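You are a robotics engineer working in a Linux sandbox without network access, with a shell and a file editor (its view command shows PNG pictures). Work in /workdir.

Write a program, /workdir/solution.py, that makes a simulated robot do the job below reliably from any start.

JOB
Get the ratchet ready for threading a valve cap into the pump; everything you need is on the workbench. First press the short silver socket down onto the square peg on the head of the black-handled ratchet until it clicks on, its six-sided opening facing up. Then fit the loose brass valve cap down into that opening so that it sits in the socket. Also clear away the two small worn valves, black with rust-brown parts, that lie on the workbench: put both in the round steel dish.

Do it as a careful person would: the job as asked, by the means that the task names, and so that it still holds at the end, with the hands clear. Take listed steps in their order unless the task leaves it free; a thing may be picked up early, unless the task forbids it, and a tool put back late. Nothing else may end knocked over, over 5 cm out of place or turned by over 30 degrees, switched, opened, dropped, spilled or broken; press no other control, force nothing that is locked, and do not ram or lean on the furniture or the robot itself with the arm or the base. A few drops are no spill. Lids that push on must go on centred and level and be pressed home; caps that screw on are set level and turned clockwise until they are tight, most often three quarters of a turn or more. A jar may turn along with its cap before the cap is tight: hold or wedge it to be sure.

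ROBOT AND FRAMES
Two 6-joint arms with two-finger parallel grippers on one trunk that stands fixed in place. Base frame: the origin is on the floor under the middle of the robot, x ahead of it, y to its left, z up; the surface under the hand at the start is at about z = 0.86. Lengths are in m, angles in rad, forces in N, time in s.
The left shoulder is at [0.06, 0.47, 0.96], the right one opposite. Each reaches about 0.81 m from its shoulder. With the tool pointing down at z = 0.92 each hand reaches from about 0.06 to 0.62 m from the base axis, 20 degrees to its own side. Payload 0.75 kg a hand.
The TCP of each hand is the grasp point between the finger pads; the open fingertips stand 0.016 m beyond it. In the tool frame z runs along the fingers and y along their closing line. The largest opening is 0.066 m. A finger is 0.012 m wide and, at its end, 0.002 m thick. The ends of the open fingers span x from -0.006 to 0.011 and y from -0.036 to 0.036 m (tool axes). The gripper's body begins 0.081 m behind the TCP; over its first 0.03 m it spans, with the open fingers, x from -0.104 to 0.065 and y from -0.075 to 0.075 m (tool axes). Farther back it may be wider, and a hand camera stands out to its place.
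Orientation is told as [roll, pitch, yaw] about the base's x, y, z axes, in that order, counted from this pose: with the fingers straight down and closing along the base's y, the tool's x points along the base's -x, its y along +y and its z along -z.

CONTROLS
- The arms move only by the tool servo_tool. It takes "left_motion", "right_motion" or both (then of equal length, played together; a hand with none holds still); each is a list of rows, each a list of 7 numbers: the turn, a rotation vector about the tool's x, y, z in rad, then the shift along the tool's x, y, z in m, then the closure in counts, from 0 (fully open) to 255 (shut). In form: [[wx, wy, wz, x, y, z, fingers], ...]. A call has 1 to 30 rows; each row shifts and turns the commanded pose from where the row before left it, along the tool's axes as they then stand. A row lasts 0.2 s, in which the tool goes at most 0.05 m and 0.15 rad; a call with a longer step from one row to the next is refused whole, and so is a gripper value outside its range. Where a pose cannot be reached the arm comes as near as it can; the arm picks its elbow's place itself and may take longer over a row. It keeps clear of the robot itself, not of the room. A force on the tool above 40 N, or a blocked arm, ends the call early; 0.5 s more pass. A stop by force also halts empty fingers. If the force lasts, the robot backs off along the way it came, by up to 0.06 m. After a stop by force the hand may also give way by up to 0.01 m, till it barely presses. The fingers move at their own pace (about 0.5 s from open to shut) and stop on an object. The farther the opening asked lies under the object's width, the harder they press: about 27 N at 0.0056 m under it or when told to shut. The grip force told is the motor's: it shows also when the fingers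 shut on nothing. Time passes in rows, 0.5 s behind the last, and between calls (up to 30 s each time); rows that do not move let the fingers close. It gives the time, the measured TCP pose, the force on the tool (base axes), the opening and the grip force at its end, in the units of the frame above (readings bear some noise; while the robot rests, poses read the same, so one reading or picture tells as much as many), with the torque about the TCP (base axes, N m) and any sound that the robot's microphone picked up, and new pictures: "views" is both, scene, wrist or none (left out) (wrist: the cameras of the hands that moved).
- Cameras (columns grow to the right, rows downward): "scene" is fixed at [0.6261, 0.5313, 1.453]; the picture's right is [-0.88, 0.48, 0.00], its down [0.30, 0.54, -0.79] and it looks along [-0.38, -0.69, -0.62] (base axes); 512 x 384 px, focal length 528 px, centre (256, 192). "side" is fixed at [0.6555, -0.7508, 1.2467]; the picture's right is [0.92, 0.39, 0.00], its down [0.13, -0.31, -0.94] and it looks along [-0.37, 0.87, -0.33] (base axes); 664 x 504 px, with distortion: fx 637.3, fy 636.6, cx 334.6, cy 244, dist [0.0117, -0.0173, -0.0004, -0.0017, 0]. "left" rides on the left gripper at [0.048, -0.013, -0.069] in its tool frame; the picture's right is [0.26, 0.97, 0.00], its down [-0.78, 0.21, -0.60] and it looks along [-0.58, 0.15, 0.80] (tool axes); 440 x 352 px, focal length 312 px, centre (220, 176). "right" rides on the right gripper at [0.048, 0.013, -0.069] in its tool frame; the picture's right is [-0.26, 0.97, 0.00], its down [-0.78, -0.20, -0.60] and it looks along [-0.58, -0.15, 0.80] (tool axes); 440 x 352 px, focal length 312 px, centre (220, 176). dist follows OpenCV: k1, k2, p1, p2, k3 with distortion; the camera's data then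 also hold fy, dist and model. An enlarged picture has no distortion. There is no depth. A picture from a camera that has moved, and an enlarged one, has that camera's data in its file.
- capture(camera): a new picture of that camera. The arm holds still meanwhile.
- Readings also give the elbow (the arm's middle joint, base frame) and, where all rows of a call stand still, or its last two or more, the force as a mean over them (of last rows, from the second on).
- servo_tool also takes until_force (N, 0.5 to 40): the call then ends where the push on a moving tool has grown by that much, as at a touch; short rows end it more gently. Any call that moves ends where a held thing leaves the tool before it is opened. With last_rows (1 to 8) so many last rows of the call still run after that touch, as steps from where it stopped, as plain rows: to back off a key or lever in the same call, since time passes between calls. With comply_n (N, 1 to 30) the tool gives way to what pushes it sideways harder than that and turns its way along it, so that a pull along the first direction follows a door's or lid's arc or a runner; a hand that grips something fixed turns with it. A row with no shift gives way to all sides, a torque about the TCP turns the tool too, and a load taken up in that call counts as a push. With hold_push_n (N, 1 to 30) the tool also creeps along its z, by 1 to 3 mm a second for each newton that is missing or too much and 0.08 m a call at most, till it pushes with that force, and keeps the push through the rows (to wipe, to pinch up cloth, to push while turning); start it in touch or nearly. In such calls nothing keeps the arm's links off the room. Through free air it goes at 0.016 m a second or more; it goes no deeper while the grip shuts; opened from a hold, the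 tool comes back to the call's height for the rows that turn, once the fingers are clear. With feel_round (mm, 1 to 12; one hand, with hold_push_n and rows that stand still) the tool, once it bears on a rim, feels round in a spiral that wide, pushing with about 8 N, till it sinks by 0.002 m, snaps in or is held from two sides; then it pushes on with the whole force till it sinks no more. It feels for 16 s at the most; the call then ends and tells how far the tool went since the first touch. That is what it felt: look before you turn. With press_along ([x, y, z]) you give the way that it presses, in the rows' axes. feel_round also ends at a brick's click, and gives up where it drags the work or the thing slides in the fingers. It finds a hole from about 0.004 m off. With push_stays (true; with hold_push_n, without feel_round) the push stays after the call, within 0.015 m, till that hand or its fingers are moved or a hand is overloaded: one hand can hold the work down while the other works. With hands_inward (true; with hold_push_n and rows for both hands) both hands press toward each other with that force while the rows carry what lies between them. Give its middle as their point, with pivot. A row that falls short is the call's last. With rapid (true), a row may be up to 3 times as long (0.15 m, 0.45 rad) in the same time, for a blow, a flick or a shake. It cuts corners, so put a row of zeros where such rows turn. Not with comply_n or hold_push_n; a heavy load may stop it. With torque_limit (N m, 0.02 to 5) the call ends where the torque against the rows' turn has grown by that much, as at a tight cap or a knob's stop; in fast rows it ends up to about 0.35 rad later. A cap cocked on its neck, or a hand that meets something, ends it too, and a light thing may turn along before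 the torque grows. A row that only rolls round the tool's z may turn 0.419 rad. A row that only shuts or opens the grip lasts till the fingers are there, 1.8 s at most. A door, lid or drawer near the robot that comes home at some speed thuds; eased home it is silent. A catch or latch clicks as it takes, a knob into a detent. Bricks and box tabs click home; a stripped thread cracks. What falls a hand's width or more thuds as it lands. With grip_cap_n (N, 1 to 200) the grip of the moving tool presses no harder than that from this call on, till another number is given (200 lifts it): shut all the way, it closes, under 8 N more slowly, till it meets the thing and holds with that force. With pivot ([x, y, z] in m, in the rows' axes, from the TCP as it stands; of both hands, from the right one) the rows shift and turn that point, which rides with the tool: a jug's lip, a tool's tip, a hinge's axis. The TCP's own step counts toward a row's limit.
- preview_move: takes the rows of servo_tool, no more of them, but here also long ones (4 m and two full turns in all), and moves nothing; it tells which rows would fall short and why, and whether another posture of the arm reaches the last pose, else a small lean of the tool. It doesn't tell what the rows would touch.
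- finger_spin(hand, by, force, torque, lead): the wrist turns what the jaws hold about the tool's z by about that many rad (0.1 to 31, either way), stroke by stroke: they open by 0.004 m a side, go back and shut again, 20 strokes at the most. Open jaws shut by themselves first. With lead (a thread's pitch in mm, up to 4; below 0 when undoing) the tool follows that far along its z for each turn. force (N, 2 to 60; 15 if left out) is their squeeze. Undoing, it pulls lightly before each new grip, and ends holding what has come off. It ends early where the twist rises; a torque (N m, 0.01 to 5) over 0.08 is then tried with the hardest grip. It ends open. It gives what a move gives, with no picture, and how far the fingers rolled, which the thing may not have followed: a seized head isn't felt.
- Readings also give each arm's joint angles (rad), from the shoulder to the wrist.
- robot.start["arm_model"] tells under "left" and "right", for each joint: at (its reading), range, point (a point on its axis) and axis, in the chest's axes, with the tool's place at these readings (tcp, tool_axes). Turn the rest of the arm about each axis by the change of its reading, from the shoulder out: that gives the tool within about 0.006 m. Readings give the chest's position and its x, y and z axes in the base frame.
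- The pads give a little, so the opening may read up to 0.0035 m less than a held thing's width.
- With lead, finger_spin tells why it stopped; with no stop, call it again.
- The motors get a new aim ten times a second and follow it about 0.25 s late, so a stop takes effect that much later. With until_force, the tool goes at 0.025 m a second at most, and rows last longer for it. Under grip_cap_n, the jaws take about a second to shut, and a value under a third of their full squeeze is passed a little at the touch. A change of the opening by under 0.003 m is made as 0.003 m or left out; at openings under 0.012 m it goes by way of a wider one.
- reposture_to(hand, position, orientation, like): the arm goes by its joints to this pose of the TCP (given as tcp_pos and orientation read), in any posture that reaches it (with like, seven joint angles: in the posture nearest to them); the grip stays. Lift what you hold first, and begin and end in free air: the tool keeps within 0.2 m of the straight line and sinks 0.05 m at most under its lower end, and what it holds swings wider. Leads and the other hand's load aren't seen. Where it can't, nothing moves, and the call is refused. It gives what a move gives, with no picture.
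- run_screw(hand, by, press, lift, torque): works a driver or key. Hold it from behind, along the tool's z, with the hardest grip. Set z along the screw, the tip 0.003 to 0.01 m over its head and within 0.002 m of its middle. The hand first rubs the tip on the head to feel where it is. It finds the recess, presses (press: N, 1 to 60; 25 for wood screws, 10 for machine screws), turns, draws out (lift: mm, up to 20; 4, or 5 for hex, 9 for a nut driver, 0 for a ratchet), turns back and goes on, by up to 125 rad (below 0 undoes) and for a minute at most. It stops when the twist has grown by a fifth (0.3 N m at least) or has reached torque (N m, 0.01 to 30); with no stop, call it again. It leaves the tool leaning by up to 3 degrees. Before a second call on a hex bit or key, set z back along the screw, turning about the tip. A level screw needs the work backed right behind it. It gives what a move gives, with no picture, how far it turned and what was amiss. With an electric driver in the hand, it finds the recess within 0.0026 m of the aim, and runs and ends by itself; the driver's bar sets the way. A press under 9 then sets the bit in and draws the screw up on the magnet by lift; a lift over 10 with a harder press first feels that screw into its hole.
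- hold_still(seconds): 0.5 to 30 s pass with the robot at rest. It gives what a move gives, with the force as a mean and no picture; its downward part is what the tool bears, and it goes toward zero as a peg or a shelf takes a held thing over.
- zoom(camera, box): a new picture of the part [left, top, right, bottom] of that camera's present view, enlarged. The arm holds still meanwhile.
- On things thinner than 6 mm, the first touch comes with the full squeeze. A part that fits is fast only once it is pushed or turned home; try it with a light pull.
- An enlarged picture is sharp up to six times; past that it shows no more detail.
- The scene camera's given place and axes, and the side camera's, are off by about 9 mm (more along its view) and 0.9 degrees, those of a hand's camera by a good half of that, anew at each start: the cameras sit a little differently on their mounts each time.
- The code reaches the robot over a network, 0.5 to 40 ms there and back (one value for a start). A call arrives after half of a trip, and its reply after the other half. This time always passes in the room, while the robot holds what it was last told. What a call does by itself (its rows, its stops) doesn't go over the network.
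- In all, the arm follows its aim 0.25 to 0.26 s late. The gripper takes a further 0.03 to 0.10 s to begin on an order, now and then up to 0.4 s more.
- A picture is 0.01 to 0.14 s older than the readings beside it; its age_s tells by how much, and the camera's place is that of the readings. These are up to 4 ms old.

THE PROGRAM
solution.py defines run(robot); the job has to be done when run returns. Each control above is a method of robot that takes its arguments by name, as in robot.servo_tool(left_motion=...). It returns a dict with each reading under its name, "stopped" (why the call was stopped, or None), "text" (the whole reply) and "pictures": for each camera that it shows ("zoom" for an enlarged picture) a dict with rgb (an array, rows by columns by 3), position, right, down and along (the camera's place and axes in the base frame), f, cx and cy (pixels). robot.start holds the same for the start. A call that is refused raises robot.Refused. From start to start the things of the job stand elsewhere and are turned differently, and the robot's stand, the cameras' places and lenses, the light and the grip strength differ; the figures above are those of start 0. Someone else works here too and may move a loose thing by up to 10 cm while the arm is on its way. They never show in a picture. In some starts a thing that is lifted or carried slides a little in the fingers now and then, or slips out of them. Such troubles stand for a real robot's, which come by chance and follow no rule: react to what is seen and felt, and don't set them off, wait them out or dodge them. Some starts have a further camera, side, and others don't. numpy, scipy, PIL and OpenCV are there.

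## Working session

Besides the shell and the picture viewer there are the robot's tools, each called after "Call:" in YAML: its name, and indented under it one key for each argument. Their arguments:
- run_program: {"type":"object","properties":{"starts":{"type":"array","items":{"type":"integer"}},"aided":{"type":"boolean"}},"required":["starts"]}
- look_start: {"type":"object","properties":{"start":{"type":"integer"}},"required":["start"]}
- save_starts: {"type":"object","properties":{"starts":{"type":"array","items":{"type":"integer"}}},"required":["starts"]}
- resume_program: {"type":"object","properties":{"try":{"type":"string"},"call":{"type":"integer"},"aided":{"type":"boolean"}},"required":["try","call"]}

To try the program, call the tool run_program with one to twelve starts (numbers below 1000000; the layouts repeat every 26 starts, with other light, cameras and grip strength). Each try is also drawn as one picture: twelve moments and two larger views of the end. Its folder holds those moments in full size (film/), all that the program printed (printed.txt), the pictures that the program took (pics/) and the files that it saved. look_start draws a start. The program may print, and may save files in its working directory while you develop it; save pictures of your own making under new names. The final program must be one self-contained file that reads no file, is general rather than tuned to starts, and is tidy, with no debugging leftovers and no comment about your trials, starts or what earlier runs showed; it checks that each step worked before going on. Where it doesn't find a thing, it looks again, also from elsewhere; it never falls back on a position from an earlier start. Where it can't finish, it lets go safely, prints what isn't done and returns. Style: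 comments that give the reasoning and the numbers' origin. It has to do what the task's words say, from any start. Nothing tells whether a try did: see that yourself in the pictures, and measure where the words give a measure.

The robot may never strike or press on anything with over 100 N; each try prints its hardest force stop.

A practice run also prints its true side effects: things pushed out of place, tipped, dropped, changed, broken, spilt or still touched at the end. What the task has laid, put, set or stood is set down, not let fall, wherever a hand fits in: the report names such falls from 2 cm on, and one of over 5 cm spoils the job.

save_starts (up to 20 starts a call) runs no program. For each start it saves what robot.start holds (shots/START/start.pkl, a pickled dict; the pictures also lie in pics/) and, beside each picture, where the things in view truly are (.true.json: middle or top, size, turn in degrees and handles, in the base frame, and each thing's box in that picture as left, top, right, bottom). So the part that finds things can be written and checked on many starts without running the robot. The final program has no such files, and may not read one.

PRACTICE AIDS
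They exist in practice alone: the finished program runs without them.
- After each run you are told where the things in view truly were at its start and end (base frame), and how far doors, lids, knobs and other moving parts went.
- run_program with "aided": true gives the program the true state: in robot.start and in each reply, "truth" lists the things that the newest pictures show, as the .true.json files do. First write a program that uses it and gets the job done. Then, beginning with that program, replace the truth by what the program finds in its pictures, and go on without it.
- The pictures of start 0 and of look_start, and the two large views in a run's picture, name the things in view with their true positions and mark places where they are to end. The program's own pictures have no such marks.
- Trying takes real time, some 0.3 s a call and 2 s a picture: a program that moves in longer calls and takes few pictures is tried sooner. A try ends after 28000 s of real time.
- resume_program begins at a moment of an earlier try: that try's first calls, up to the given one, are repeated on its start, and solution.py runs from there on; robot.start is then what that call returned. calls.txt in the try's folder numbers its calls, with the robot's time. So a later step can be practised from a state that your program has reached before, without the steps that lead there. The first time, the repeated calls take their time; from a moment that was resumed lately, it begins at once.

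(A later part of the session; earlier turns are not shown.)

```bash
cd /workdir && cat p4_see.py
```

```text
# ---------------------------------------------------------------- the shapes, as measured in the pictures

BRASS = (4, 0, -4)      # against the mat, brass has a log ratio of red to blue of 0.25 to 0.7


def socket_shape(mounted=False, opening=True):
    """Mounted, it has the ratchet's head under it; without the opening it fits whether or not the cap is in."""
    shape = Shape().body(0.0122, 0, 0.008, lower_rim=True).body(0.015, 0.012, 0.027).marking(0.0144, 0.032)
    if mounted:
        shape.marking(0.0155, -0.002).body(0.0164, -0.0135, -0.004, lower_rim=True)
    if not opening:
        return shape
    shape.marking(0.0136, 0.032, 6, spacing=0.001)
    shape.marking(0.0122, 0, face=-UP, spacing=0.003).marking(0.0068, 0, 4, face=-UP)
    for corner in np.arange(6) * np.pi / 3:         # the walls of the opening, as far down as they are always seen
        wall, before = -heading(corner + np.pi / 6), -heading(corner - np.pi / 6)
        top, beside = 0.0131 * heading(np.array([corner, corner + np.pi / 3])) + 0.031 * UP
        shape.line(top - 0.004 * UP, top, wall, before, spacing=0.001).line(top, beside, wall, wall)
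    return shape


def cap_shape(head_only=False):
    shape = Shape().body(0.0127, 0.0171, 0.0241, 6).marking(0.0112, 0.025).marking(0.0051, 0.025)
    shape.body(0.0121, 0.0159, 0.0171, lower_rim=True).tone(0.0105, 0.02, BRASS, 80)    # the top may glare white
    if not head_only:
        shape.body(0.0063, 0, 0.007, lower_rim=True).body(0.0099, 0.007, 0.0143, lower_rim=True)
        shape.marking(0.0063, 0, face=-UP)
    for flat in (np.arange(6) + 0.5) * np.pi / 3:   # the chamfer draws an arch along the top of each flat
        for corner in (flat - np.pi / 6, flat + np.pi / 6):
            shape.line(0.0127 * heading(corner) + 0.0241 * UP, 0.011 * heading(flat) + 0.025 * UP,
                       heading(flat), UP + 0.7 * heading(flat), spacing=0.001)
    return shape


def valve_shape():
    shape = Shape().body(0.0075, 0, 0.0032, lower_rim=True).body(0.0081, 0.0032, 0.0075, lower_rim=True)
    shape.marking(0.0048, 0.018).marking(0.0017, 0.018).marking(0.0042, 0, face=-UP).tone(0.005, 0.004, BRASS, 75)
    for rib in np.arange(4) * np.pi / 2:
        out = heading(rib)
        for side in (heading(rib - np.pi / 2), heading(rib + np.pi / 2)):
            low, knee, top = (radius * out + 0.00135 * side + z * UP
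                              for radius, z in ((0.0077, 0.0075), (0.0077, 0.0145), (0.0048, 0.0175)))
            shape.line(low, knee, out, out + side / 2, spacing=0.001)
            shape.line(knee, top, out + 0.6 * UP, out + 0.6 * UP, spacing=0.001)
    return shape


def peg_shape():
    """The square peg and the dark disc it stands on."""
    lower, upper = (Shape.corners(0.00627, z, 4) for z in (SEAT, PEG_TOP))
    shape = Shape().marking(0.01175, SEAT)
    # A valve has much the same outline, but no chrome round it: that is 0.7 or more lighter than the disc.
    shape.tone(0.0135, SEAT, (0, 0, 1.5)).tone(0.009, SEAT, (0, 0, -1.5))
    for k in range(4):
        face, before = heading((k + 1) * np.pi / 2), heading(k * np.pi / 2)
        shape.line(lower[k], upper[k], face, before, spacing=0.001)
        shape.line(upper[k], upper[k + 1], face, UP, spacing=0.0007)
        shape.line(lower[k], lower[k + 1], face, face, spacing=0.002)
    return shape


def dish_shape(close=False):
    """The rim; from close above, where only a third of it shows past the fingers, the floor's edge as well."""
    shape = Shape(0.3 if close else 0.8).marking(DISH_RADIUS, DISH_HEIGHT, spacing=0.004)
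    return shape.marking(0.063, DISH_FLOOR, spacing=0.004) if close else shape


def fingers_shape(opening):
    """The edges of both fingers that the hand's camera sees, those of the three-cornered hole in each among them."""
    shape = Shape()
    for side in (-1, 1):
        at = partial(finger_point, opening, side)
        edges = [(at(0, -0.8), at(0, 0.8), 0.0008), (at(0.001, -1), at(0.035, -1), 0.002),
                 (at(0.01, 1), at(0.028, 1), 0.002), (at(0.001, 1, True), at(0.018, 1, True), 0.0015)]
        for slope in (0.195, -0.351):
            start, end = (np.r_[slope * back - 0.0011, at(0.0178 + back, 0)[1:]] for back in (0.001, 0.016))
            edges.append((start, end, 0.0012))
        for start, end, spacing in edges:
            shape.line(start, end, -UP, -UP, spacing=spacing)
    return shape


SHAPES = {"socket": socket_shape(), "cap": cap_shape(), "valve": valve_shape(), "peg": peg_shape(), "dish": dish_shape()}
MOUNTED, MOUNTED_OUTSIDE = socket_shape(mounted=True), socket_shape(mounted=True, opening=False)
CAP_HEAD, DISH_CLOSE = cap_shape(head_only=True), dish_shape(close=True)
# The least score of a fit that is believed; true fits mostly reach 0.45 to 0.75.
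SURE = {"socket": 0.35, "cap": 0.42, "valve": 0.5, "peg": 0.48, "dish": 0.34}

# How far a fit may stray, along and about the base's axes. The hand's camera is up to 6 degrees off its reading.
STANDING = [0.02, 0.02, 0.005, 0.05, 0.05, 0.3]
TIPPED = [0.02, 0.02, 0.005, 0.2, 0.2, 0.3]
IN_HAND = [0.004, 0.004, 0.004, 0.15, 0.15, 0.15]
HEIGHTS = (-0.007, 0.0, 0.007)      # guesses that, with the slack of a fit, cover HEIGHT_DOUBT


def locate(view, near, radius, any_yaw=False, shape=None):
    """Measure a thing anew whose place is known to within the radius."""
    period = KINDS[near.kind].period if near.kind in KINDS else np.pi / 2
    guesses = [replace(near, foot=near.foot + lift * UP, axes=near.axes @ turn(part * period * UP))
               for part in ((0, 0.25, -0.25, 0.5) if any_yaw else (0,)) for lift in HEIGHTS]
    fit = search(view, shape or SHAPES[near.kind], guesses, radius, STANDING if near.tilt < 0.15 else TIPPED)
    show('locate', view, fit, near, shape)  #D
    return fit


def confirm(view, near, radius, any_yaw=False, shape=None):
    """As locate, for a thing that has to be there for the work to go on."""
    fit = locate(view, near, radius, any_yaw, shape)
    if fit.score < SURE[near.kind]:
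        raise Setback(f"the {near.kind} is not where it was")
    return fit


def identify(view, kind, place):
    """Measure a loose part near the place, which may be standing, lying on its side or upside down."""
    spins = [turn(part * KINDS[kind].period * UP) for part in (0, 0.25, 0.5, 0.75)]
    lying = turn([0, KINDS[kind].lying_tilt, 0])
    rests = [(spins, HEIGHTS, STANDING, 0.04),      # standing is by far the likeliest, so it gets a head start
             ([turn(yaw * UP) @ lying @ spin for yaw in YAWS for spin in spins[::2]], (0.0,), TIPPED, 0.0),
             ([turn([np.pi, 0, 0]) @ spin for spin in spins], HEIGHTS, STANDING, 0.0)]
    fits = []
    for poses, lifts, slack, head_start in rests:
        guesses = [Thing(kind, place, axes).resting(place + lift * UP) for axes in poses for lift in lifts]
        fit = search(view, SHAPES[kind], guesses, 0.018, slack)
        fits.append((fit.score + head_start, fit))
    return max(fits, key=lambda entry: entry[0])[1]


def read_head(view, foot):
    """What is on the ratchet's head: the bare peg, the socket and the cap in that, each None where it is not seen."""
    peg = locate(view, Thing("peg", foot), 0.045, any_yaw=True)
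    if peg.score > SURE["peg"]:
        return peg, None, None
    socket = locate(view, Thing("socket", foot + SEAT * UP), 0.045, shape=MOUNTED_OUTSIDE)
    if socket.score < SURE["socket"]:
        return None, None, None
    rim = socket.at(KINDS["socket"].height)
    if not CAP_HEAD.likeness(view, socket.axes, rim - SOCKET_DEPTH * socket.axis)[0]:
        return None, locate(view, socket, 0.004, any_yaw=True, shape=MOUNTED), None

    def cap_at(depth, tilt):
        guesses = [Thing("cap", rim - depth * socket.axis, turn(tilt * heading(way)) @ socket.axes @ turn(yaw * UP))
                   for way in YAWS[::4] for yaw in YAWS[:4]]
        return search(view, CAP_HEAD, guesses, 0.004 + 0.01 * tilt, [0.002, 0.002, 0.002, 0.07, 0.07, 0.3])

    cap = cap_at(SOCKET_DEPTH - 0.001, 0.05)
    show('cap_on', view, cap, socket, CAP_HEAD)  #D
    if cap.score < SURE["cap"]:     # it may be cocked, caught on the rim or lying across it
        cap = likeliest([cap, cap_at(0.012, 0.3), cap_at(0.007, 0.15), cap_at(0.007, 0.5), identify(view, "cap", rim)])
        show('cap_on', view, cap, socket, CAP_HEAD)  #D
    return None, socket, cap


def stage_of(socket, cap):
    """How far the work on the ratchet is. A cap caught on the socket's rim by its shoulder is only 7 mm deep."""
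    if not (socket and cap):
        return "socket on" if socket else "bare"
    depth = (socket.at(KINDS["socket"].height) - cap.foot) @ socket.axis
    log('  cap depth', mm(depth), 'tilt', round(np.degrees(angle_between(cap.axis, socket.axis))))  #D
    return "cap in" if depth > 0.012 and angle_between(cap.axis, socket.axis) < 0.25 else "cap caught"


def engraving_votes(view, socket):
    """For each of the socket's six flats, how much this view speaks for the size being engraved over it.

    The engraving is a bright band 78 degrees wide, 19 to 24 mm up, and is centred over a side of the square hole.
    """
    around = np.radians(np.arange(0, 360, 4))
    outward = heading(around) @ socket.axes.T
    heights = np.array([0.0155, 0.0165, 0.0255, 0.0265, 0.0195, 0.0205, 0.0215, 0.0225])
    points = socket.foot + heights[:, None, None] * socket.axis + 0.015 * outward
    sight = view.eye - points[-1]
    seen = ((sight * outward).sum(1) > 0.25 * np.linalg.norm(sight, axis=1)) & view.shows(view.pixels(points)).all(0)
    level = np.log(sample(view.rgb, view.pixels(points)).mean(2) + 10)
    # Unlike a highlight, the band is brighter than what lies both above and below it.
    ridge = level[4:].mean(0) - np.maximum(level[:2].mean(0), level[2:4].mean(0))
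    votes = (ridge / 0.1).clip(0, 1) - 0.2
    return np.array([votes[seen & (np.abs(nearest(around - flat, 0, 2 * np.pi)) < 0.62)].sum()
                     for flat in (np.arange(6) + 0.5) * np.pi / 3])


# ---------------------------------------------------------------- spotting things by colour

class Chart:
    """A view redrawn as seen from straight above, sorted into brass, bright steel and black against the grey mat."""

    CELL = 0.002
    AREA = np.array([[0.24, -0.42], [0.585, 0.42]])     # from the bench's front edge to the washer, as far as both arms reach
    MARGIN = 0.03
    LEVEL = BENCH + 0.018

    def __init__(self, view):
        self.view = view
        xs, ys = (np.arange(low - self.MARGIN, high + self.MARGIN, self.CELL) for low, high in self.AREA.T)
        self.places = np.dstack([*np.meshgrid(xs, ys, indexing="ij"), np.full((len(xs), len(ys)), self.LEVEL)])
        pixels, rays = view.pixels(self.places), self.places - view.eye
        steep = -rays[..., 2] > 0.4 * np.linalg.norm(rays, axis=-1)     # a flatter view smears things too much
        self.known = view.shows(pixels) & steep & (view.depth(self.places) > 0.02)
        self.inside = self.known & np.all(np.abs(self.places[..., :2] - self.AREA.mean(0)) < np.ptp(self.AREA, axis=0) / 2, -1)
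        level = sample(view.tone_map, pixels)       # taken once more relative to the mat, now without the surroundings
        mat = np.median(level[self.inside], axis=0) if self.inside.any() else 0
        red, green, blue = np.moveaxis(level - mat, -1, 0)
        yellow = ((red - blue - 0.15) / 0.25).clip(0, 1) * ((green - blue - 0.8 * (red - green)) / 0.05).clip(0, 1)
        self.brass = yellow * self.known
        self.warmth = self.brass * (red - green)    # brass is about 0.12 redder than it is green, yellow plastic 0.02
        self.bright = ((blue - 0.35) / 0.35).clip(0, 1) * (1 - yellow) * self.known
        self.black = ((-0.2 - blue) / 0.3).clip(0, 1) * (1 - yellow) * self.known

    def mean(self, feature, outer, inner=0.0):
        """The mean of a feature over a disc or ring round each cell."""
        cells = np.arange(-int(outer / self.CELL), int(outer / self.CELL) + 1) * self.CELL
        radius = np.hypot(*np.meshgrid(cells, cells))
        ring = ((radius <= outer) & (radius >= inner)).astype(np.float32)
        return cv2.filter2D(feature.astype(np.float32), -1, ring / ring.sum(), borderType=cv2.BORDER_CONSTANT)

    def peaks(self, score, apart, least):
        """The cells where a score is highest within the given distance."""
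        score = cv2.GaussianBlur(score.astype(np.float32), (0, 0), 1.5)
        size = 2 * int(apart / self.CELL) + 1
        highest = cv2.dilate(score, cv2.getStructuringElement(cv2.MORPH_ELLIPSE, (size, size)))
        return [tuple(cell) for cell in np.argwhere((score >= highest) & (score > least) & self.inside)]

    def lead(self, kind, cell, height, score, yaw=0.0):
        """A thing standing on the bench, such that its part at this height shows at the cell."""
        ray = self.places[cell] - self.view.eye
        place = self.view.eye + ray * (BENCH + height - self.view.eye[2]) / ray[2]
        return Thing(kind, np.r_[place[:2], BENCH], turn(yaw * UP), float(score))

    def ratchets(self):
        """The likeliest place for a bright head and shank with a black handle behind and bare mat on both sides."""
        shank, handle = np.arange(0.04, 0.125, 0.02), np.arange(0.145, 0.22, 0.018)
        pad = int(RATCHET_LENGTH / self.CELL) + 2
        # Half of the handle is gloss, so half black counts in full.
        bright, black, bare = (np.pad(cv2.GaussianBlur(feature.astype(np.float32), (0, 0), 1), pad)
                               for feature in (self.bright, 0.4 + 1.2 * self.black, self.known - self.bright))
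        parts = [(bright, 1, [(-0.011, 0), (0, -0.01), (0, 0.01), (0.02, -0.007), (0.02, 0.007)]),
                 (bare, 1, 0.028 * heading(np.radians(np.arange(90, 271, 30)))[:, :2]),
                 (bright, 3, [(along, 0) for along in shank]),
                 (bare, 3, [(along, across) for along in shank[1:] for across in (-0.016, 0.016)]),
                 (black, 1, [(along, across) for along in handle for across in (-0.005, 0.005)])]
        cells = np.argwhere(self.inside & (self.mean(self.bright, 0.014) > 0.4))
        leads = []
        for yaw in np.radians(np.arange(0, 360, 3)) if len(cells) else ():
            score = 1.0
            for feature, power, probes in parts:
                steps = np.round(np.array(probes) @ turn(yaw * UP)[:2, :2].T / self.CELL).astype(int) + pad
                score *= np.mean([feature[tuple((cells + step).T)] for step in steps], axis=0).clip(0, 1) ** power
            leads.append(self.lead("ratchet", tuple(cells[score.argmax()]), 0.02, score.max(), yaw))
        return [likeliest(leads)] if leads else []

    def dishes(self):
        """Wide bright patches, scored by how well the dish's rim fits them."""
        score = self.mean(self.bright, 0.07) - self.mean(self.bright, 0.1, 0.088)
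        return [locate(self.view, self.lead("dish", cell, 0.028, 0), 0.03) for cell in self.peaks(score, 0.05, 0.3)]

    def parts(self, fixtures):
        """Likely sockets, caps and valves, apart from the glare of the ratchet and the dish."""
        clear = np.ones(self.known.shape, bool)
        for thing in fixtures:
            clear &= self.outside(thing)
        bright = self.bright * clear
        brass, lit = self.mean(self.brass, 0.012), self.mean(np.maximum(self.brass, bright), 0.012)
        whole, black, warmth = self.mean(self.known, 0.018), self.mean(self.black, 0.012), self.mean(self.warmth, 0.012)
        leads = []
        for cell in self.peaks(self.mean(self.brass, 0.008) * (0.5 + lit), 0.016, 0.03):
            hue = np.clip((warmth[cell] / brass[cell] - 0.03) / 0.04, 0, 1)
            if lit[cell] > 0.5:
                leads.append(self.lead("cap", cell, KINDS["cap"].glint, hue * lit[cell] * min(1, 3 * brass[cell])))
            elif whole[cell] > 0.9:     # a sliver of the cap at the edge of the view would pass for a valve
                leads.append(self.lead("valve", cell, KINDS["valve"].glint, hue * min(1, 4 * brass[cell] + black[cell])))
        patches = cv2.morphologyEx((bright > 0.4).astype(np.uint8), cv2.MORPH_CLOSE, np.ones((3, 3), np.uint8))
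        for patch in cv2.findContours(patches, cv2.RETR_EXTERNAL, cv2.CHAIN_APPROX_SIMPLE)[0]:
            (column, row), sides, _ = cv2.minAreaRect(patch)
            cell = round(row), round(column)
            if 0.014 < min(sides) * self.CELL and max(sides) * self.CELL < 0.052 and self.inside[cell]:
                fill = min(1, cv2.contourArea(patch) * self.CELL ** 2 / (np.pi * 0.013 ** 2))
                leads.append(self.lead("socket", cell, KINDS["socket"].glint, fill * whole[cell] ** 4 - 3 * brass[cell]))
        return [lead for lead in leads if lead.score > 0.1]

    def outside(self, thing):
        """The cells that do not show the ratchet or the dish."""
        shown = np.zeros(self.known.shape, bool)
        for height in (0.005, 0.02, 0.032) if thing.kind == "ratchet" else (0.0, 0.02, DISH_HEIGHT):
            rays = self.places - self.view.eye
            points = (self.view.eye + rays * (BENCH + height - self.view.eye[2]) / rays[..., 2:]).reshape(-1, 3)
            gap = thing.extent(points)[0] if thing.kind == "ratchet" else np.hypot(*(points - thing.foot)[:, :2].T) - DISH_RADIUS
            shown |= gap.reshape(shown.shape) < 0.002
        return ~shown


# ---------------------------------------------------------------- hands

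class Hand(Arm):
    """An arm with its camera and what it holds."""

    def __init__(self, robot, name):
        super().__init__(robot, name)
        self.fingers_seen = None    # the fingers' pose in the tool frame, going by the camera's given place
        self.held = None            # in the tool frame

    def picture(self):
        reply = self.listen(self.robot.capture(camera=self.name))
        keep(self, reply)  #D
        return reply["pictures"][self.name]

    def calibrate(self, pictures):
        """Find how the camera sits on its mount, from where it sees the open fingers.

        The pictures, the last of them from the present pose, are averaged: the fingers stay and the rest fades.
        """
        mean = np.exp(np.mean([np.log(picture["rgb"] + 10.0) for picture in pictures], axis=0)) - 10
        view = View({**pictures[-1], "rgb": mean}, self.axes.T, -self.axes.T @ self.tcp)
        guesses = [Thing("fingers", view.axes[2] * depth) for depth in np.arange(-0.018, 0.02, 0.003)]
        fit = search(view, fingers_shape(self.opening), guesses, 0.016, [0.02] * 3 + [0.008] * 3, view.axes[2])
        log('calib', self.name, mm(fit.foot), round(fit.score, 2))  #D
        if self.fingers_seen is None or fit.score > self.fingers_seen.score:
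            self.fingers_seen = fit

    def view_of(self, picture, tcp, axes):
        """The view of a picture taken at this pose, with the camera placed so that it sees the fingers where they are."""
        rotation = axes @ self.fingers_seen.axes.T @ axes.T
        view = View(picture, rotation, tcp - rotation @ (tcp + axes @ self.fingers_seen.foot))
        for side in (-1, 1):
            view.block(finger_points(self.opening, side, 0.052) @ axes.T + tcp)
        return view

    def look(self):
        """A new view. What the hand holds is measured in it, since it may have slid, and is then masked out."""
        view = self.view_of(self.picture(), self.tcp, self.axes)
        if self.held:
            if self.held.kind != "valve":       # too little of a valve shows between the fingers
                self.measure_load(view)
            view.block(self.load.hull())
        return view

    def measure_load(self, view):
        """Fit the load near its last pose; unless that is plainly right, wherever it may have slid, and then close in."""
        # Degrees about the tool's x, about the fingers' closing line and about the load's own axis; mm along the view.
        narrow = [-6, 0, 6], [-10, 0, 10], [0], [-4, 0, 4]
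        wide = [-12, 0, 12], range(-90, 91, 15), [-20, 0, 20], [-4, 4]
        hold, fit = self.tcp + self.axes @ HOLD, replace(self.load, score=0.0)
        for spread in narrow, wide, narrow, narrow:
            guesses = []
            for roll, pitch, spin, depth in product(*spread):
                rotation = turn(self.axes @ np.radians([roll, pitch, 0])) @ turn(np.radians(spin) * fit.axis)
                guesses.append(fit.moved(rotation, hold - rotation @ hold + depth / 1000 * view.axes[2]))
            fit = likeliest([fit, search(view, SHAPES[fit.kind], guesses, 0.008, IN_HAND, view.axes[2])])
            if fit.score > 0.55:
                break
        show('load', view, fit, self.load)  #D
        self.load = fit if fit.score > SURE[fit.kind] else replace(self.load, score=0.0)

    @property
    def load(self):
        """What the hand holds, in the base frame."""
        return self.held.moved(self.axes, self.tcp)

    @load.setter
    def load(self, thing):
        self.held = thing.seen_from(self.tcp, self.axes)

    def release(self):
        self.ease()
        kind, self.held = self.held.kind, None
        self.fingers(KINDS[kind].width + RELEASE)
```

```bash
cd /workdir && cat p5_bench.py d2_dev.py
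```

```text
# ---------------------------------------------------------------- looking round the bench

class Bench:
    """What is known of the things on the bench, and the moves and looks that keep it up to date."""

    # Posts (x, y to the hand's own side, inward yaw) from which the two hands together see the whole bench.
    # A hand waits at the last one, out of the other's way.
    POSTS = [(0.32, 0.20, 1.4), (0.27, 0.12, 0.0), (0.27, 0.29, 0.0)]
    EYE = np.array([0.048, 0.0, -0.069])    # the camera's place in the tool frame
    GAZE = np.array([-0.05, 0.0, 0.095])    # a spot in the tool frame that shows between the open fingers, 0.19 m away

    def __init__(self, robot):
        self.hands = [Hand(robot, "left"), Hand(robot, "right")]
        self.ratchet = self.dish = None
        self.peg = self.socket = self.cap = None    # the bare peg, the socket on it and the cap on that, if seen so
        self.stored = []                            # the valves in the dish
        self.leads = []                             # what may be loose parts
        self.looks = []                             # where leads have been looked at, and from where
        self.surveys = 0

    def things(self, *but):
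        known = [self.ratchet, self.dish, self.socket, self.cap, *self.stored, *(t for t in self.leads if t.score > 0.3)]
        return [thing for thing in known if thing and thing not in but]

    def move(self, hand, tcp, axes):
        """Go to a pose, no higher than the things on the way call for: what slips out then does not fall far."""
        outline = np.vstack([hand_points(FULL_OPENING), *([hand.held.hull()] if hand.held else [])])
        points = np.vstack([outline @ turned.T for turned in (hand.axes, axes)])
        height = BENCH + PEG_TOP - points[:, 2].min()       # clear of the ratchet and of any loose part, seen or not
        for thing in self.things():
            aside, top = thing.extent(np.linspace(hand.tcp, tcp, 20))
            near = np.hypot(*points[:, :2].T) > aside.min() - 0.025
            height = max(height, top - points[near, 2].min(initial=np.inf))
        margin, step = (0.01, 0.025) if hand.held else (0.025, 0.04)
        hand.travel(tcp, axes, height + margin, step)

    def post(self, hand, x, y, yaw):
        tcp = np.array([x, -hand.mirror * y, BENCH + 0.27])
        if np.linalg.norm(hand.tcp - tcp) > 0.015:
            self.move(hand, tcp, hand_axes(hand.mirror * yaw, -0.1))
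        if hand.closure:
            hand.fingers(FULL_OPENING)

    def park(self, but=None):
        for hand in self.hands:
            if hand is not but:
                self.post(hand, *self.POSTS[-1])

    def survey(self):
        """Look over the whole bench, each time from somewhat different places."""
        nudge = 0.035 * min(self.surveys, 1) * heading(2.4 * self.surveys)
        self.surveys += 1
        charts = []
        for hand in self.hands:
            self.park(but=hand)
            shots = []
            for post in self.POSTS:
                self.post(hand, *(post + nudge))
                shots.append((hand.picture(), hand.tcp, hand.axes))
            hand.calibrate([picture for picture, _, _ in shots])
            charts += [Chart(hand.view_of(*shot)) for shot in shots]
        fixtures, self.leads = [], []
        for chart in charts:
            found = [t for t in chart.ratchets() if t.score > 0.15] + [t for t in chart.dishes() if t.score > SURE["dish"]]
            fixtures += found
            self.leads += chart.parts(found)
        self.ratchet = likeliest(t for t in fixtures if t.kind == "ratchet") or self.ratchet
        self.dish = likeliest(t for t in fixtures if t.kind == "dish") or self.dish
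        log('survey', *[brief(t) for t in [self.ratchet, self.dish] + sorted(self.leads, key=lambda t: -t.score)[:8] if t])  #D

    def inspect(self, place, earlier=(), distance=1.0, leans=(-0.1, 0.1, 0.3)):
        """A close look at a place, with nothing in the way and from another side than the earlier eyes."""
        screens = [thing for thing in self.things() if span(thing.foot, place) > 0.03]

        def cost(way):
            eye = way.tcp + way.axes @ self.EYE
            sight = np.linspace(place + 0.005 * UP, eye, 24)
            hidden = any(np.any((aside < 0.01) & (sight[:, 2] < top + 0.01)) for aside, top in (t.extent(sight) for t in screens))
            turns = [nearest(bearing(eye - place) - bearing(other - place), 0, 2 * np.pi) for other in earlier[-2:]]
            return way.cost + 30 * hidden + sum((max(0.0, 2.1 - abs(angle)) / 0.35) ** 2 for angle in turns)

        ways = ways_to(self.hands, place + 0.02 * UP, YAWS, leans, FULL_OPENING, self.things(), distance * self.GAZE)
        if not ways:
            raise Setback("a place cannot be looked at from close by")
        way = min(ways, key=cost)
        log('inspect', mm(place), way_text(way))  #D
        self.park(but=way.hand)
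        self.move(way.hand, way.tcp, way.axes)
        if way.hand.closure:
            way.hand.fingers(FULL_OPENING)
        return way.hand.look()

    def spot_parts(self, view):
        return Chart(view).parts([thing for thing in (self.ratchet, self.dish) if thing])

    def notice(self, view, place):
        """Put what a close look shows at the place instead of the older leads there; farther out it counts for less."""
        fresh = [lead if span(lead.foot, place) < 0.06 else replace(lead, score=lead.score / 2) for lead in self.spot_parts(view)]
        self.leads = [lead for lead in self.leads if span(lead.foot, place) > 0.03] + fresh
        log('  notice', *[brief(t) for t in fresh])  #D
        return fresh

    def in_dish(self, thing):
        return self.dish is not None and span(thing.foot, self.dish.foot) < DISH_RADIUS - 0.005

    def is_loose(self, thing):
        on_ratchet = self.ratchet is not None and self.ratchet.extent(thing.middle[None])[0][0] < 0.004
        return not on_ratchet and not self.in_dish(thing)

    def find(self, kind):
        """Look closely at the leads, the likeliest first and twice at the most, until one proves to be a loose part."""
        first = len(self.looks)

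        def eyes_on(lead, since=0):
            return [eye for place, eye in self.looks[since:] if span(place, lead.foot) < 0.04]

        def promise(lead):      # from afar, a cap on its side and a valve can be taken for each other
            return lead.score * (1.0 if lead.kind == kind else 0.1 * ({lead.kind, kind} == {"cap", "valve"}))

        for _ in range(6):
            leads = [lead for lead in self.leads if promise(lead) and self.is_loose(lead) and len(eyes_on(lead, first)) < 2]
            if not leads:
                break
            place = (lead := max(leads, key=promise)).foot
            view = self.inspect(place, eyes_on(lead))
            self.looks.append((place, view.eye))
            near = likeliest(t for t in self.notice(view, place) if t.kind == kind and self.is_loose(t) and span(t.foot, place) < 0.06)
            part = near and identify(view, kind, near.foot)
            show('identify', view, part, near) if part else None  #D
            if part and part.score > SURE[kind] and self.is_loose(part):
                self.leads = [lead for lead in self.leads if span(lead.foot, part.middle) > (0.035 if lead.kind == kind else 0.02)]
                return part, view
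        raise Setback(f"no loose {kind} is to be seen")

    def examine_ratchet(self):
        """See what is on the ratchet's head. Anything but what was left there has to be seen from two sides."""
        if not self.ratchet:
            raise Setback("the ratchet is not to be seen")
        eyes, stages = [], [stage_of(self.socket, self.cap)]
        while len(eyes) < 4:
            view = self.inspect(self.ratchet.foot + 0.015 * UP, eyes)
            eyes.append(view.eye)
            peg, socket, cap = read_head(view, self.ratchet.foot)
            if peg or socket:
                self.ratchet = replace(self.ratchet, foot=np.r_[(peg or socket).foot[:2], BENCH])
                stages.append(stage_of(socket, cap))
                if stages[-1] in stages[:-1]:
                    self.peg, self.socket, self.cap = peg, socket, cap
                    return stages[-1]
        raise Setback("the head of the ratchet cannot be made out")

    def examine_dish(self):
        """Measure the dish and count the valves in it."""
        if not self.dish:
            raise Setback("the dish is not to be seen")
        view = self.inspect(self.dish.foot, distance=1.8, leans=(-0.1, 0.05))     # steeply, to see past its wall
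        self.dish = confirm(view, self.dish, 0.045)
        # A lead is placed on the bench; on the dish's floor the same pixels are nearer to the camera.
        nearer = DISH_FLOOR / (view.eye[2] - BENCH)
        self.stored = [replace(lead, foot=lead.foot + nearer * (view.eye - lead.foot)) for lead in self.spot_parts(view)
                       if lead.kind == "valve" and lead.score > 0.3 and self.in_dish(lead)]
        log('  stored', *[brief(t) for t in self.stored])  #D



import builtins, pickle, time, traceback
_LOG=open('log.txt','w')
NOW={'clock':0,'truth':None}
def log(*a): builtins.print('%5.0f'%NOW['clock'],*a,file=_LOG,flush=True)
np.set_printoptions(legacy='1.25',suppress=True,linewidth=200)
def mm(v): return (np.array(v)*1e3).round(1)
NM={'socket':'wrench socket','cap':'brass valve cap','valve':'worn valve','dish':'steel parts dish','peg':'ratchet wrench drive','ratchet':'ratchet wrench drive'}
DATA=[]
def brief(t): return '%s(%.0f,%.0f,%.0f t%.0f y%.0f s%.2f)'%(t.kind,*t.foot[:2]*1e3,(t.foot[2]-BENCH)*1e3,np.degrees(t.tilt),np.degrees(t.yaw),t.score)
def way_text(w): return w and '[%s yaw %.0f lean %.0f cost %.1f]'%(w.hand.name,np.degrees(bearing(w.axes[:,1])-np.pi/2),np.degrees(lean_of(w.axes)),w.cost)
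def keep(hand,reply):
    NOW['truth']=reply.get('truth');p=dict(reply['pictures'][hand.name])
    DATA.append(dict(tag='',arm=hand.name,pic=p,tcp=hand.tcp,axes=hand.axes,opening=hand.opening,truth=reply.get('truth'),clock=NOW['clock'],fits=[],hand=hand,held=hand.held and (hand.held.kind,hand.held.foot,hand.held.axes)))
    DATA[-1]['seen']=hand.fingers_seen and (hand.fingers_seen.foot,hand.fingers_seen.axes)
def true(kind,near):
    l=[t for t in NOW['truth'] or [] if t['name']==NM[kind]]
    return min(l,key=lambda t:span(t['centre'],near),default=None)
def show(tag,view,fit,prior,shape=None):
    if fit.kind=='dish' and shape is None and fit.score<0.3: return
    t=true(fit.kind,fit.foot);x=''
    if t:
        c=np.array(t['centre']);m=fit.middle if fit.kind in KINDS else fit.at(0.027 if fit.kind=='peg' else 0.021)
        x='| off true %s tilt %s'%(mm(m-c).round(),t.get('tilt'))
    log('   #%d'%(len(DATA)-1),tag,brief(fit),'d',mm(fit.foot-prior.foot),x)
    DATA[-1]['fits'].append((tag,fit.kind,fit.foot,fit.axes,fit.score,prior.foot,prior.axes,'head' if shape is CAP_HEAD else 'out' if shape is MOUNTED_OUTSIDE else 'on' if shape is MOUNTED else 'close' if shape is DISH_CLOSE else None))
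def trace(tag,hand,target,top,outward):
    e=hand.load.foot-target.at(top);U=heading(outward);x=''
    NOW['truth']=NOW.get('last');a,b=true(hand.held.kind,hand.tcp),true(target.kind,hand.tcp)
    if a and b:
        d=np.array(a['centre'])-KINDS[hand.held.kind].height/2*hand.load.axis-np.array(b['centre'])-(0.0055 if target.kind=='peg' else 0.016)*UP
        x='| true along %.0f across %.0f z %.0f tilt %s yaw %.0f'%(d@U*1e3,d@np.cross(UP,U)*1e3,d[2]*1e3,a.get('tilt'),nearest(a['yaw']-(5.5+b['now']+(true('wrench',hand.tcp) or {'yaw':-90})['yaw']+90 if target.kind=='peg' else b['yaw']),0,90 if target.kind=='peg' else 60))
        if tag=='hover':
            f=lambda t:'(%.1f %.1f %.1f)'%tuple(1e3*(hand.load.foot-t.at(top)-d)@np.array([U,np.cross(UP,U),UP]).T)
            x+=' ERR '+target.kind+' '+' '.join(f(t) for t in NOW['sightings'])+' mean '+f(target)
    log('    ',tag,'along %.1f across %.1f z %.1f'%(e@U*1e3,e@np.cross(UP,U)*1e3,e[2]*1e3),hand.force,x)
NM['wrench']='ratchet wrench'
_read=Arm.read
def read(self,reply):
    NOW['clock']=reply['clock'];NOW['last']=reply.get('truth')
    if 'heard' in reply['text']: log('     HEARD',reply['text'][reply['text'].index('heard'):][:60].split('\n')[0])
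    _read(self,reply)
Arm.read=read
_run=run
def run(robot):
    try: _run(robot)
    except Exception:
        log(traceback.format_exc()[-900:]);print('CRASH')
    log('END cpu %.0f'%time.process_time())
    for d in DATA:
        h=d.pop('hand');d['pic']['png']=cv2.imencode('.png',d['pic'].pop('rgb'))[1]
        if not d['seen']: d['seen']=(h.fingers_seen.foot,h.fingers_seen.axes)
    pickle.dump(DATA,open('data.pkl','wb'))
```

```bash
cd /workdir && cat p6_job.py; cat rs.py sv.py vt.py
```

```text
# ---------------------------------------------------------------- handling parts

class Handler(Bench):
    """Takes parts up and sets them down."""

    SPOTS = np.array([[x, y, BENCH] for x in np.arange(0.31, 0.48, 0.02) for y in np.arange(-0.32, 0.33, 0.02)])

    def grasps(self, part):
        """The ways to take a part, the best first: across it if it lies, and a cap by its flats."""
        if 0.7 < part.tilt < 2.4:
            yaws = bearing(part.axis) + np.array([0, np.pi])
        else:
            yaws = part.yaw + np.arange(6) * np.pi / 3 if part.kind == "cap" else YAWS
        leans = LEANS[LEANS > -0.2] if part.tilt < 0.7 else LEANS
        return ways_to(self.hands, part.hold(), yaws, leans, KINDS[part.kind].width + APPROACH, self.things(part))

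    def fetch(self, find, goals, but=(), leans=(-1, 1)):
        """Take up the part that find gives, in a way that can bring it to one of its goals; return the hand.

        If there is no good way, because the part has fallen over or is too far off, it is first set down anew.
        """
        for detours in range(4):
            part = find()
            ways, direct, tried = self.grasps(part), None, set()
            for way in ways:
                # The goals come in several yaws, so that of the ways with one hand and lean only the best counts.
                lean = round(lean_of(way.axes), 2)
                if leans[0] < lean < leans[1] and (way.hand, lean) not in tried and not (direct and way.cost > direct.cost):
                    tried.add((way.hand, lean))
                    end = delivery(way.hand, part.seen_from(way.tcp, way.axes), goals(part), self.things(part, *but))
                    direct = cheapest([direct, end and replace(way, cost=way.cost + end.cost)])
            detour = cheapest(replace(way, cost=way.cost + 4 + 10 * detours + min(
                unrest(part.turned(hand_axes(0, lean) @ way.axes.T)) for lean in LEANS)) for way in ways)
            way = cheapest([direct, detour])
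            log('fetch', brief(part), 'direct', way_text(direct), 'detour', way_text(detour))  #D
            if not way:
                raise Setback(f"the {part.kind} is out of reach")
            self.grasp(way, part)
            if way is direct:
                return way.hand
            self.set_aside(way.hand)
        raise Setback("a part cannot be brought into a good place")

    def grasp(self, way, part):
        """Come down along the fingers, looking and correcting on the way; shut; lift; see how the part is held."""
        hand, tcp, axes, kind = way.hand, way.tcp, way.axes, part.kind
        back = 0.04 * axes[:, 2] / axes[2, 2]

        def aim(radius):
            nonlocal part, tcp, axes
            seen = confirm(hand.look(), part, radius)
            if kind == "cap" or part.tilt > 0.7:
                axes = turn(turn_vector(seen.axes @ part.axes.T)[2] * UP) @ axes
            before, part, tcp = tcp, seen, seen.hold() - axes @ HOLD
            return np.linalg.norm(tcp - before)

        self.park(but=hand)
        hand.fingers(KINDS[kind].width + APPROACH)
        self.move(hand, tcp + back, axes)
        if aim(0.025) > 0.01:
            hand.follow([(tcp + back, axes)])
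            aim(0.01)
        hand.follow([(tcp + share * back, axes) for share in (1, 0.7, 0.4, 0.1)])
        hand.place(tcp, axes, 0.0015, 2)
        if aim(0.006) > 0.0015:
            hand.place(tcp, axes, 0.0015, 2)
        hand.fingers(0)
        log('  opening', hand.opening)  #D
        if not -0.006 < hand.opening - KINDS[kind].width < 0.005:       # ribs and corners make a few millimetres
            hand.fingers(KINDS[kind].width + APPROACH)
            raise Setback(f"the fingers did not close on the {kind}")
        hand.load = part
        if kind == "socket":
            self.socket = None
        if kind == "cap":
            self.cap = None
        hand.shift(0.012 * UP, 0.004)
        hand.look()

    def set_down(self, way):
        """From above the goal, lower what the hand holds until it rests, and let go."""
        way.hand.shift(way.tcp + HEIGHT_DOUBT * UP - way.hand.tcp, 0.012)
        way.hand.lower(way.tcp, way.axes, HEIGHT_DOUBT)
        way.hand.release()

    def set_aside(self, hand):
        """Put what the hand holds on a free spot: upright if the wrist allows, and within reach of the next step."""
        others = self.things()
        gaps = np.min([thing.extent(self.SPOTS)[0] for thing in others], axis=0)
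        free = [not self.in_dish(Thing("spot", spot)) for spot in self.SPOTS] & (gaps > 0.03)
        costs = ((0.06 - gaps).clip(0) / 0.015) ** 2 + (np.hypot(*(self.SPOTS - hand.tcp)[:, :2].T) / 0.3) ** 2
        target = (self.dish if hand.held.kind == "valve" else self.ratchet).foot
        finishers = [other for other in self.hands if span(other.shoulder, target) < 0.6] or self.hands
        goals = []
        for lean in LEANS:
            part = hand.held.turned(hand_axes(0, lean))
            # Standing a part up takes a steep lean, for which it has to be well within the arm's reach.
            takers, reach = (finishers, 0.54) if part.tilt < 0.7 else ([hand], 0.42)
            excess = np.min([np.hypot(*(self.SPOTS - taker.shoulder)[:, :2].T) for taker in takers], axis=0) - reach
            total = unrest(part) + costs + (excess.clip(0) / 0.03) ** 2
            goals += [(total[spot], part.turned(turn(yaw * UP)).resting(self.SPOTS[spot]))
                      for spot in np.flatnonzero(free)[np.argsort(total[free])[:40:2]] for yaw in YAWS[::2]]
        way = delivery(hand, hand.held, goals, others)
        if not way:
            raise Setback("there is no room to set a part down")
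        log('aside', way_text(way), brief(way.goal))  #D
        self.move(hand, way.tcp + 0.02 * UP, way.axes)
        hand.look()
        goal = hand.load.resting(np.r_[way.goal.middle[:2], BENCH])
        self.set_down(Way(hand, *carrying(hand.held, goal), 0.0))
        self.leads.append(Thing(goal.kind, np.r_[goal.middle[:2], BENCH], score=1.1))

    def let_go(self):
        """After a setback, set down whatever a hand still holds."""
        for hand in self.hands:
            for tries_left in (2, 1, 0):
                try:
                    if hand.held:
                        hand.fingers(0)
                    if not hand.held or hand.opening < 0.004:
                        hand.held = None
                    elif hand.held.kind == "socket" and hand.clicked:
                        hand.release()
                    elif tries_left:
                        self.set_aside(hand)
                    else:
                        hand.lower(hand.tcp - (hand.load.hull()[:, 2].min() - BENCH) * UP, hand.axes, HEIGHT_DOUBT)
                        hand.release()
                except Setback as setback:
                    print(f"While letting go: {setback}.")

    def line_up(self, hand, target, pose):
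        """Bring what the hand holds to a few millimetres over the peg or the socket; return that as it is seen there.

        pose gives the TCP and axes for a height over the target. The load hides what is straight under it, so the
        target is sighted from aside: first from afar, then from close by on either side. The error in the camera's
        turn misplaces it opposite ways in those two, so their mean is taken.
        """
        def sight(aside, height, radius):
            tcp, axes = pose(target, height)
            self.move(hand, tcp + aside * hand.mirror * heading(bearing(axes[:, 1])), axes)
            seen = locate(hand.look(), target, radius, radius > 0.02, MOUNTED if target.kind == "socket" else None)
            return seen if seen.score > SURE[seen.kind] else None

        seen = sight(0.05, 0.025, 0.03) or sight(-0.05, 0.025, 0.03)
        if not seen:
            raise Setback(f"the {target.kind} is not where it was")
        target = seen
        left, right = (sight(aside, 0.012, 0.01) or seen for aside in (0.033, -0.033))
        NOW['sightings'] = seen, left, right  #D
        target = replace(left, foot=(left.foot + right.foot) / 2).turned(turn(turn_vector(right.axes @ left.axes.T) / 2))
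        hand.follow([pose(target, 0.01)])
        hand.look()
        if not hand.held.score:
            raise Setback(f"the {hand.held.kind} cannot be made out between the fingers")
        hand.place(*pose(target, 0.003))
        return target


# ---------------------------------------------------------------- the job

class Job(Handler):
    ATTEMPTS = 7

    def __init__(self, robot):
        super().__init__(robot)
        self.keys = []          # the socket's flats, as angles from its x, by how likely each is over a side of its square hole

    def persist(self, task):
        """Work at a task, with a fresh look round after each setback; tell whether it is done."""
        for attempt in range(self.ATTEMPTS):
            try:
                if attempt or not self.surveys:
                    self.survey()
                task()
                return True
            except Setback as setback:
                print(f"Looking again: {setback}.")
                log('SETBACK', setback)  #D
                self.let_go()
        return False

    def prepare_ratchet(self):
        for _ in range(6):
            stage = self.examine_ratchet()
            if stage == "bare" or not any(hand.clicked for hand in self.hands):
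                self.mount_socket()
            elif stage != "cap in":
                self.seat_cap()
            else:
                return
        raise Setback("the ratchet is still not ready")

    def clear_valves(self):
        for _ in range(4):
            self.examine_dish()
            if len(self.stored) >= 2:
                return
            self.store_valve()
        raise Setback("the valves are still not both in the dish")

    def find_socket(self):
        """The socket, with its key read if it stands: only two of its six flats line up with its square hole."""
        socket, view = (self.socket, None) if self.socket else self.find("socket")
        eyes, votes = ([view.eye], engraving_votes(view, socket)) if view else ([], np.zeros(6))
        while socket.tilt < 0.7 and votes.max() < 1.5 and len(eyes) < 3:
            view = self.inspect(socket.foot, eyes)
            eyes.append(view.eye)
            socket = confirm(view, socket, 0.03)
            votes += engraving_votes(view, socket)
        log('  votes', votes.round(1))  #D
        self.keys = (np.argsort(-np.maximum(votes[:3], votes[3:])) + 0.5) * np.pi / 3
        self.socket = self.socket and socket
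        return socket

    def mount_socket(self):
        """Take the socket, from the bench or from where it sits loose on the peg, and press it on until it clicks."""
        self.peg = self.peg or Thing("peg", self.ratchet.foot)

        def goals(socket, rank=0):
            yaws = np.arange(4) * np.pi / 2 - self.keys[rank] if socket.tilt < 0.7 else []
            return [(0, Thing("socket", self.peg.at(PEG_TOP), self.peg.axes @ turn(yaw * UP))) for yaw in yaws]

        # The hand leans a further 20 degrees for the fitting, which the wrist allows only from a modest lean.
        hand = self.fetch(self.find_socket, goals, [self.ratchet], leans=(0.14, 0.42))
        for rank in (0, 0, 1, 2):
            way = delivery(hand, hand.held, goals(hand.load, rank), self.things(self.ratchet))
            if not way or not -0.05 < lean_of(way.axes) < 0.55:
                raise Setback("the socket has turned too far in the fingers")
            log('thread', rank, way_text(way))  #D
            hand.clicked = False
            if self.thread_socket(hand, self.keys[rank], way.goal.yaw):
                hand.press(33)      # the catch takes 19 to 27 N
            if hand.clicked:
                self.socket = hand.load
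                hand.release()
                return
            hand.ease()
            hand.shift((self.peg.at(PEG_TOP + 0.01)[2] - hand.load.foot[2]) * UP, 0.003)
            hand.look()
        raise Setback("the socket does not go onto the peg")

    def thread_socket(self, hand, key, yaw):
        """Work the socket's hole onto the peg; tell whether it has gone in.

        The fit is too close to be aimed at. So the socket is tilted toward the robot and slid outward along the
        peg's diagonal, until the peg's near corner catches in the hole's, which centres it; then it is righted.
        """
        tilt, stroke = 0.35, 0.0042
        outward = nearest(self.peg.yaw + np.pi / 4, bearing(self.peg.foot - hand.shoulder), np.pi / 2)

        def pose(peg, height, along=-stroke, share=1.0):
            diagonal = nearest(np.pi / 4, outward - peg.yaw, np.pi / 2)
            axes = turn(-share * tilt * heading(diagonal + np.pi / 2)) @ turn(nearest(-key, yaw - peg.yaw, np.pi / 2) * UP)
            foot = peg.at(PEG_TOP + height) + along * peg.axes @ heading(diagonal)
            return carrying(hand.held, Thing("socket", foot, peg.axes @ axes))

        self.peg = peg = self.line_up(hand, self.peg, pose)
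        self.ratchet = replace(self.ratchet, foot=np.r_[peg.foot[:2], BENCH])
        trace('hover', hand, peg, PEG_TOP, outward)  #D
        hand.follow([pose(peg, height) for height in (0.001, -0.0015, -0.003)])     # 3 mm too deep makes a light push
        for part in np.arange(-2, 4).reshape(2, 3) / 3:
            hand.follow([pose(peg, -0.003, along) for along in stroke * part])
        trace('slid', hand, peg, PEG_TOP, outward)  #D
        on_top = hand.load.foot[2]
        for part in np.arange(11, -1, -1).reshape(4, 3) / 12:
            hand.follow([pose(peg, -0.008 + 0.005 * share, stroke, share) for share in part])
        trace('righted', hand, peg, PEG_TOP, outward)  #D
        return hand.load.foot[2] < on_top - 0.0025

    def seat_cap(self):
        """Take the cap, from the bench or from where it has caught on the socket, and lower it into the socket."""
        rim = KINDS["socket"].height

        def goals(cap):
            yaws = np.arange(6) * np.pi / 3 if cap.tilt < 0.7 else []
            return [(0, Thing("cap", self.socket.at(rim), self.socket.axes @ turn(yaw * UP))) for yaw in yaws]

        def pose(socket, height):
            axes = socket.axes @ turn(nearest(0, way.goal.yaw - socket.yaw, np.pi / 3) * UP)
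            return carrying(hand.held, Thing("cap", socket.at(rim + height), axes))

        hand = self.fetch(lambda: self.cap or self.find("cap")[0], goals, [self.ratchet, self.socket])
        for _ in range(3):
            way = delivery(hand, hand.held, goals(hand.load), self.things(self.ratchet, self.socket))
            if not way or not -0.2 < lean_of(way.axes) < 0.85:
                raise Setback("the cap has turned too far in the fingers")
            log('seat', way_text(way))  #D
            self.socket = self.line_up(hand, self.socket, pose)
            trace('hover', hand, self.socket, rim, 0)  #D
            hand.lower(*pose(self.socket, -SOCKET_DEPTH), 0.002)
            trace('down', hand, self.socket, rim, 0)  #D
            # The cap's shoulder would catch on the rim at 7 mm; past 10 mm it is in.
            if hand.load.foot[2] < self.socket.at(rim - 0.01)[2]:
                self.cap = hand.load
                hand.release()
                return
            hand.ease()
            hand.shift(0.018 * UP, 0.004)
            hand.look()
        raise Setback("the cap does not go into the socket")

    def store_valve(self):
        # Spots 25 mm from the middle leave room for the fingers, both toward the wall and toward the other valve.
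        spots = np.r_[self.dish.foot[:2], BENCH + DISH_FLOOR] + 0.025 * heading(np.arange(6) * np.pi / 3)
        spots = [spot for spot in spots if all(span(spot, valve.foot) > 0.02 for valve in self.stored)]

        def goals(valve):
            return [(sum((0.02 / span(spot, other.foot)) ** 2 * 10 for other in self.stored),
                     valve.turned(turn(yaw * UP)).resting(spot)) for spot in spots for yaw in YAWS[::2]]

        hand = self.fetch(lambda: self.find("valve")[0], goals)
        way = delivery(hand, hand.held, goals(hand.load), self.things())
        if not way:
            raise Setback("the dish is out of reach")
        log('store', way_text(way), brief(way.goal))  #D
        self.move(hand, way.tcp + 0.04 * UP, way.axes)
        moved = (confirm(hand.look(), self.dish, 0.025, shape=DISH_CLOSE).foot - self.dish.foot) * [1, 1, 0]
        hand.follow([(way.tcp + moved + 0.04 * UP, way.axes)])
        self.set_down(replace(way, tcp=way.tcp + moved))


def run(robot):
    job = Job(robot)
    ready = job.persist(job.prepare_ratchet)
    cleared = job.persist(job.clear_valves)
    ready = ready and job.persist(job.prepare_ratchet)      # the valves were taken from close by: see that all still holds
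    job.persist(job.park)
    if not ready:
        print("Not done: " + ("the cap is not in the socket." if any(hand.clicked for hand in job.hands)
                              else "the socket is not on the ratchet, and so the cap is not in it."))
    if not cleared:
        print(f"Not done: only {len(job.stored)} of the two valves seen in the dish.")
    if ready and cleared:
        print("Done: the socket has clicked on, the cap sits in it, and both valves are in the dish.")
import sys,glob,re
for r in sorted(glob.glob(f'runs/{sys.argv[1]}_*'),key=lambda s:int(s.split('start')[1])):
    try: L=open(r+'/log.txt').read().split('\n')
    except FileNotFoundError: print(r,'no log');continue
    ev=[]
    for l in L:
        t=l[:5].strip()
        if 'SETBACK' in l: ev.append(t+':'+l.split('SETBACK')[1][:60].strip())
        elif ' thread ' in l: ev.append('T'+l.split()[2])
        elif ' seat ' in l: ev.append('S')
        elif ' store ' in l: ev.append('V')
        elif ' aside ' in l: ev.append('a')
        elif 'Error' in l or 'Traceback' in l: ev.append('CRASH '+l[:100])
        elif 'HEARD' in l and 'snap' not in l: ev.append('('+l.split('heard:')[1].strip()[:20]+')')
        elif ' END ' in l: ev.append(l.strip())
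    print(r[5:],' '.join(ev))
import sys
exec(open('vt.py').read())
def shape_of(f): return {'head':CAP_HEAD,'out':MOUNTED_OUTSIDE,'on':MOUNTED,'close':DISH_CLOSE}.get(f[7]) or SHAPES[f[1]]
def pic(d,size=330,full=False,only=None,gain=1.2):
    v=view_of(d);fits=[f for f in d['fits'] if not only or f[1] in only]
    px=[shape_of(f).outline(v,f[3],f[2])[1] for f in fits]
    if full or not px: b=np.array([0,-44,440,396.])
    else: P=np.vstack(px);c=(P.min(0)+P.max(0))/2;h=np.ptp(P,axis=0).max()/2*1.3;b=np.r_[c-h,c+h]
    s=size/(b[2]-b[0]);raw=draw(v,[],b,s,gain);im=raw.copy()
    for k,p in enumerate(px):
        for q in p: cv2.circle(im,tuple(np.round((q-b[:2])*s*8).astype(int).clip(-99999,99999).tolist()),7,[(255,0,0),(0,255,255),(0,255,0)][k%3],-1,cv2.LINE_AA,3)
    return im,d['id']+' '+' '.join('%s%.2f'%(f[1],f[4]) for f in fits)
if __name__=='__main__':
    out=[];run=None
    for a in sys.argv[1:]:
        if '_' in a: D=data(a.replace('_','_start') if 'start' not in a else a)
        else: out.append(pic(D[int(a.rstrip('f'))],full=a.endswith('f')))
    montage([o[0] for o in out],'m.png',min(4,len(out)),(330,330),[o[1] for o in out])
from tools import *
def log(*a): print(*a)
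def mm(v): return (np.array(v)*1e3).round(1)
_show=show
def show(*a): pass
exec(''.join(open(f).read() for f in ('p0_head.py','p1_arm.py','p2_plan.py','p3_fit.py','p4_see.py')))
np.set_printoptions(legacy='1.25',suppress=True,linewidth=200,precision=2)
def draw(view,items,box=None,scale=2,gain=1.0):
    im=np.clip(view.rgb*gain,0,255).astype(np.uint8)
    if box is None: box=(0,0,im.shape[1],im.shape[0])
    M=np.float32([[scale,0,-scale*box[0]],[0,scale,-scale*box[1]]])
    im=cv2.warpAffine(im,M,(int(scale*(box[2]-box[0])),int(scale*(box[3]-box[1]))),flags=cv2.INTER_CUBIC)
    for k,fit in enumerate(items):
        _,px,_=SHAPES[fit.kind].outline(view,fit.axes,fit.foot)
        for p in px: cv2.circle(im,tuple(np.round((p-box[:2])*scale*8).astype(int).clip(-99999,99999).tolist()),8,[(255,0,0),(0,255,255),(0,255,0)][k%3],-1,cv2.LINE_AA,3)
    return im
def crop(view,items,size=220,m=1.25,gain=1.3):
    f=items[0];_,px,_=SHAPES[f.kind].outline(view,f.axes,f.foot);c=(px.min(0)+px.max(0))/2;h=np.ptp(px,axis=0).max()/2*m
    b=np.r_[c-h,c+h];return draw(view,items,b,size/(b[2]-b[0]),gain)
MOUNTS=pickle.load(open('mounts.pkl','rb'))
def view_of(d):
    h=Hand.__new__(Hand);h.opening=d['opening']
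    if 'seen' in d: h.fingers_seen=Thing('fingers',*d['seen'])
    else: x=MOUNTS[d['id'].split('#')[0].replace('s','_start')+d['arm']];h.fingers_seen=Thing('fingers',x[:3],turn(x[3:]))
    return h.view_of(d['pic'],d['tcp'],d['axes'])
NM={'socket':'wrench socket','cap':'brass valve cap','valve':'worn valve','dish':'steel parts dish','peg':'ratchet wrench drive','ratchet':'ratchet wrench drive'}
def true_of(d,kind,near=None):
    l=[t for t in d['truth'] if t['name']==NM[kind]]
    if not l: return None
    return min(l,key=lambda t:span(t['centre'],d['tcp'] if near is None else near))
```

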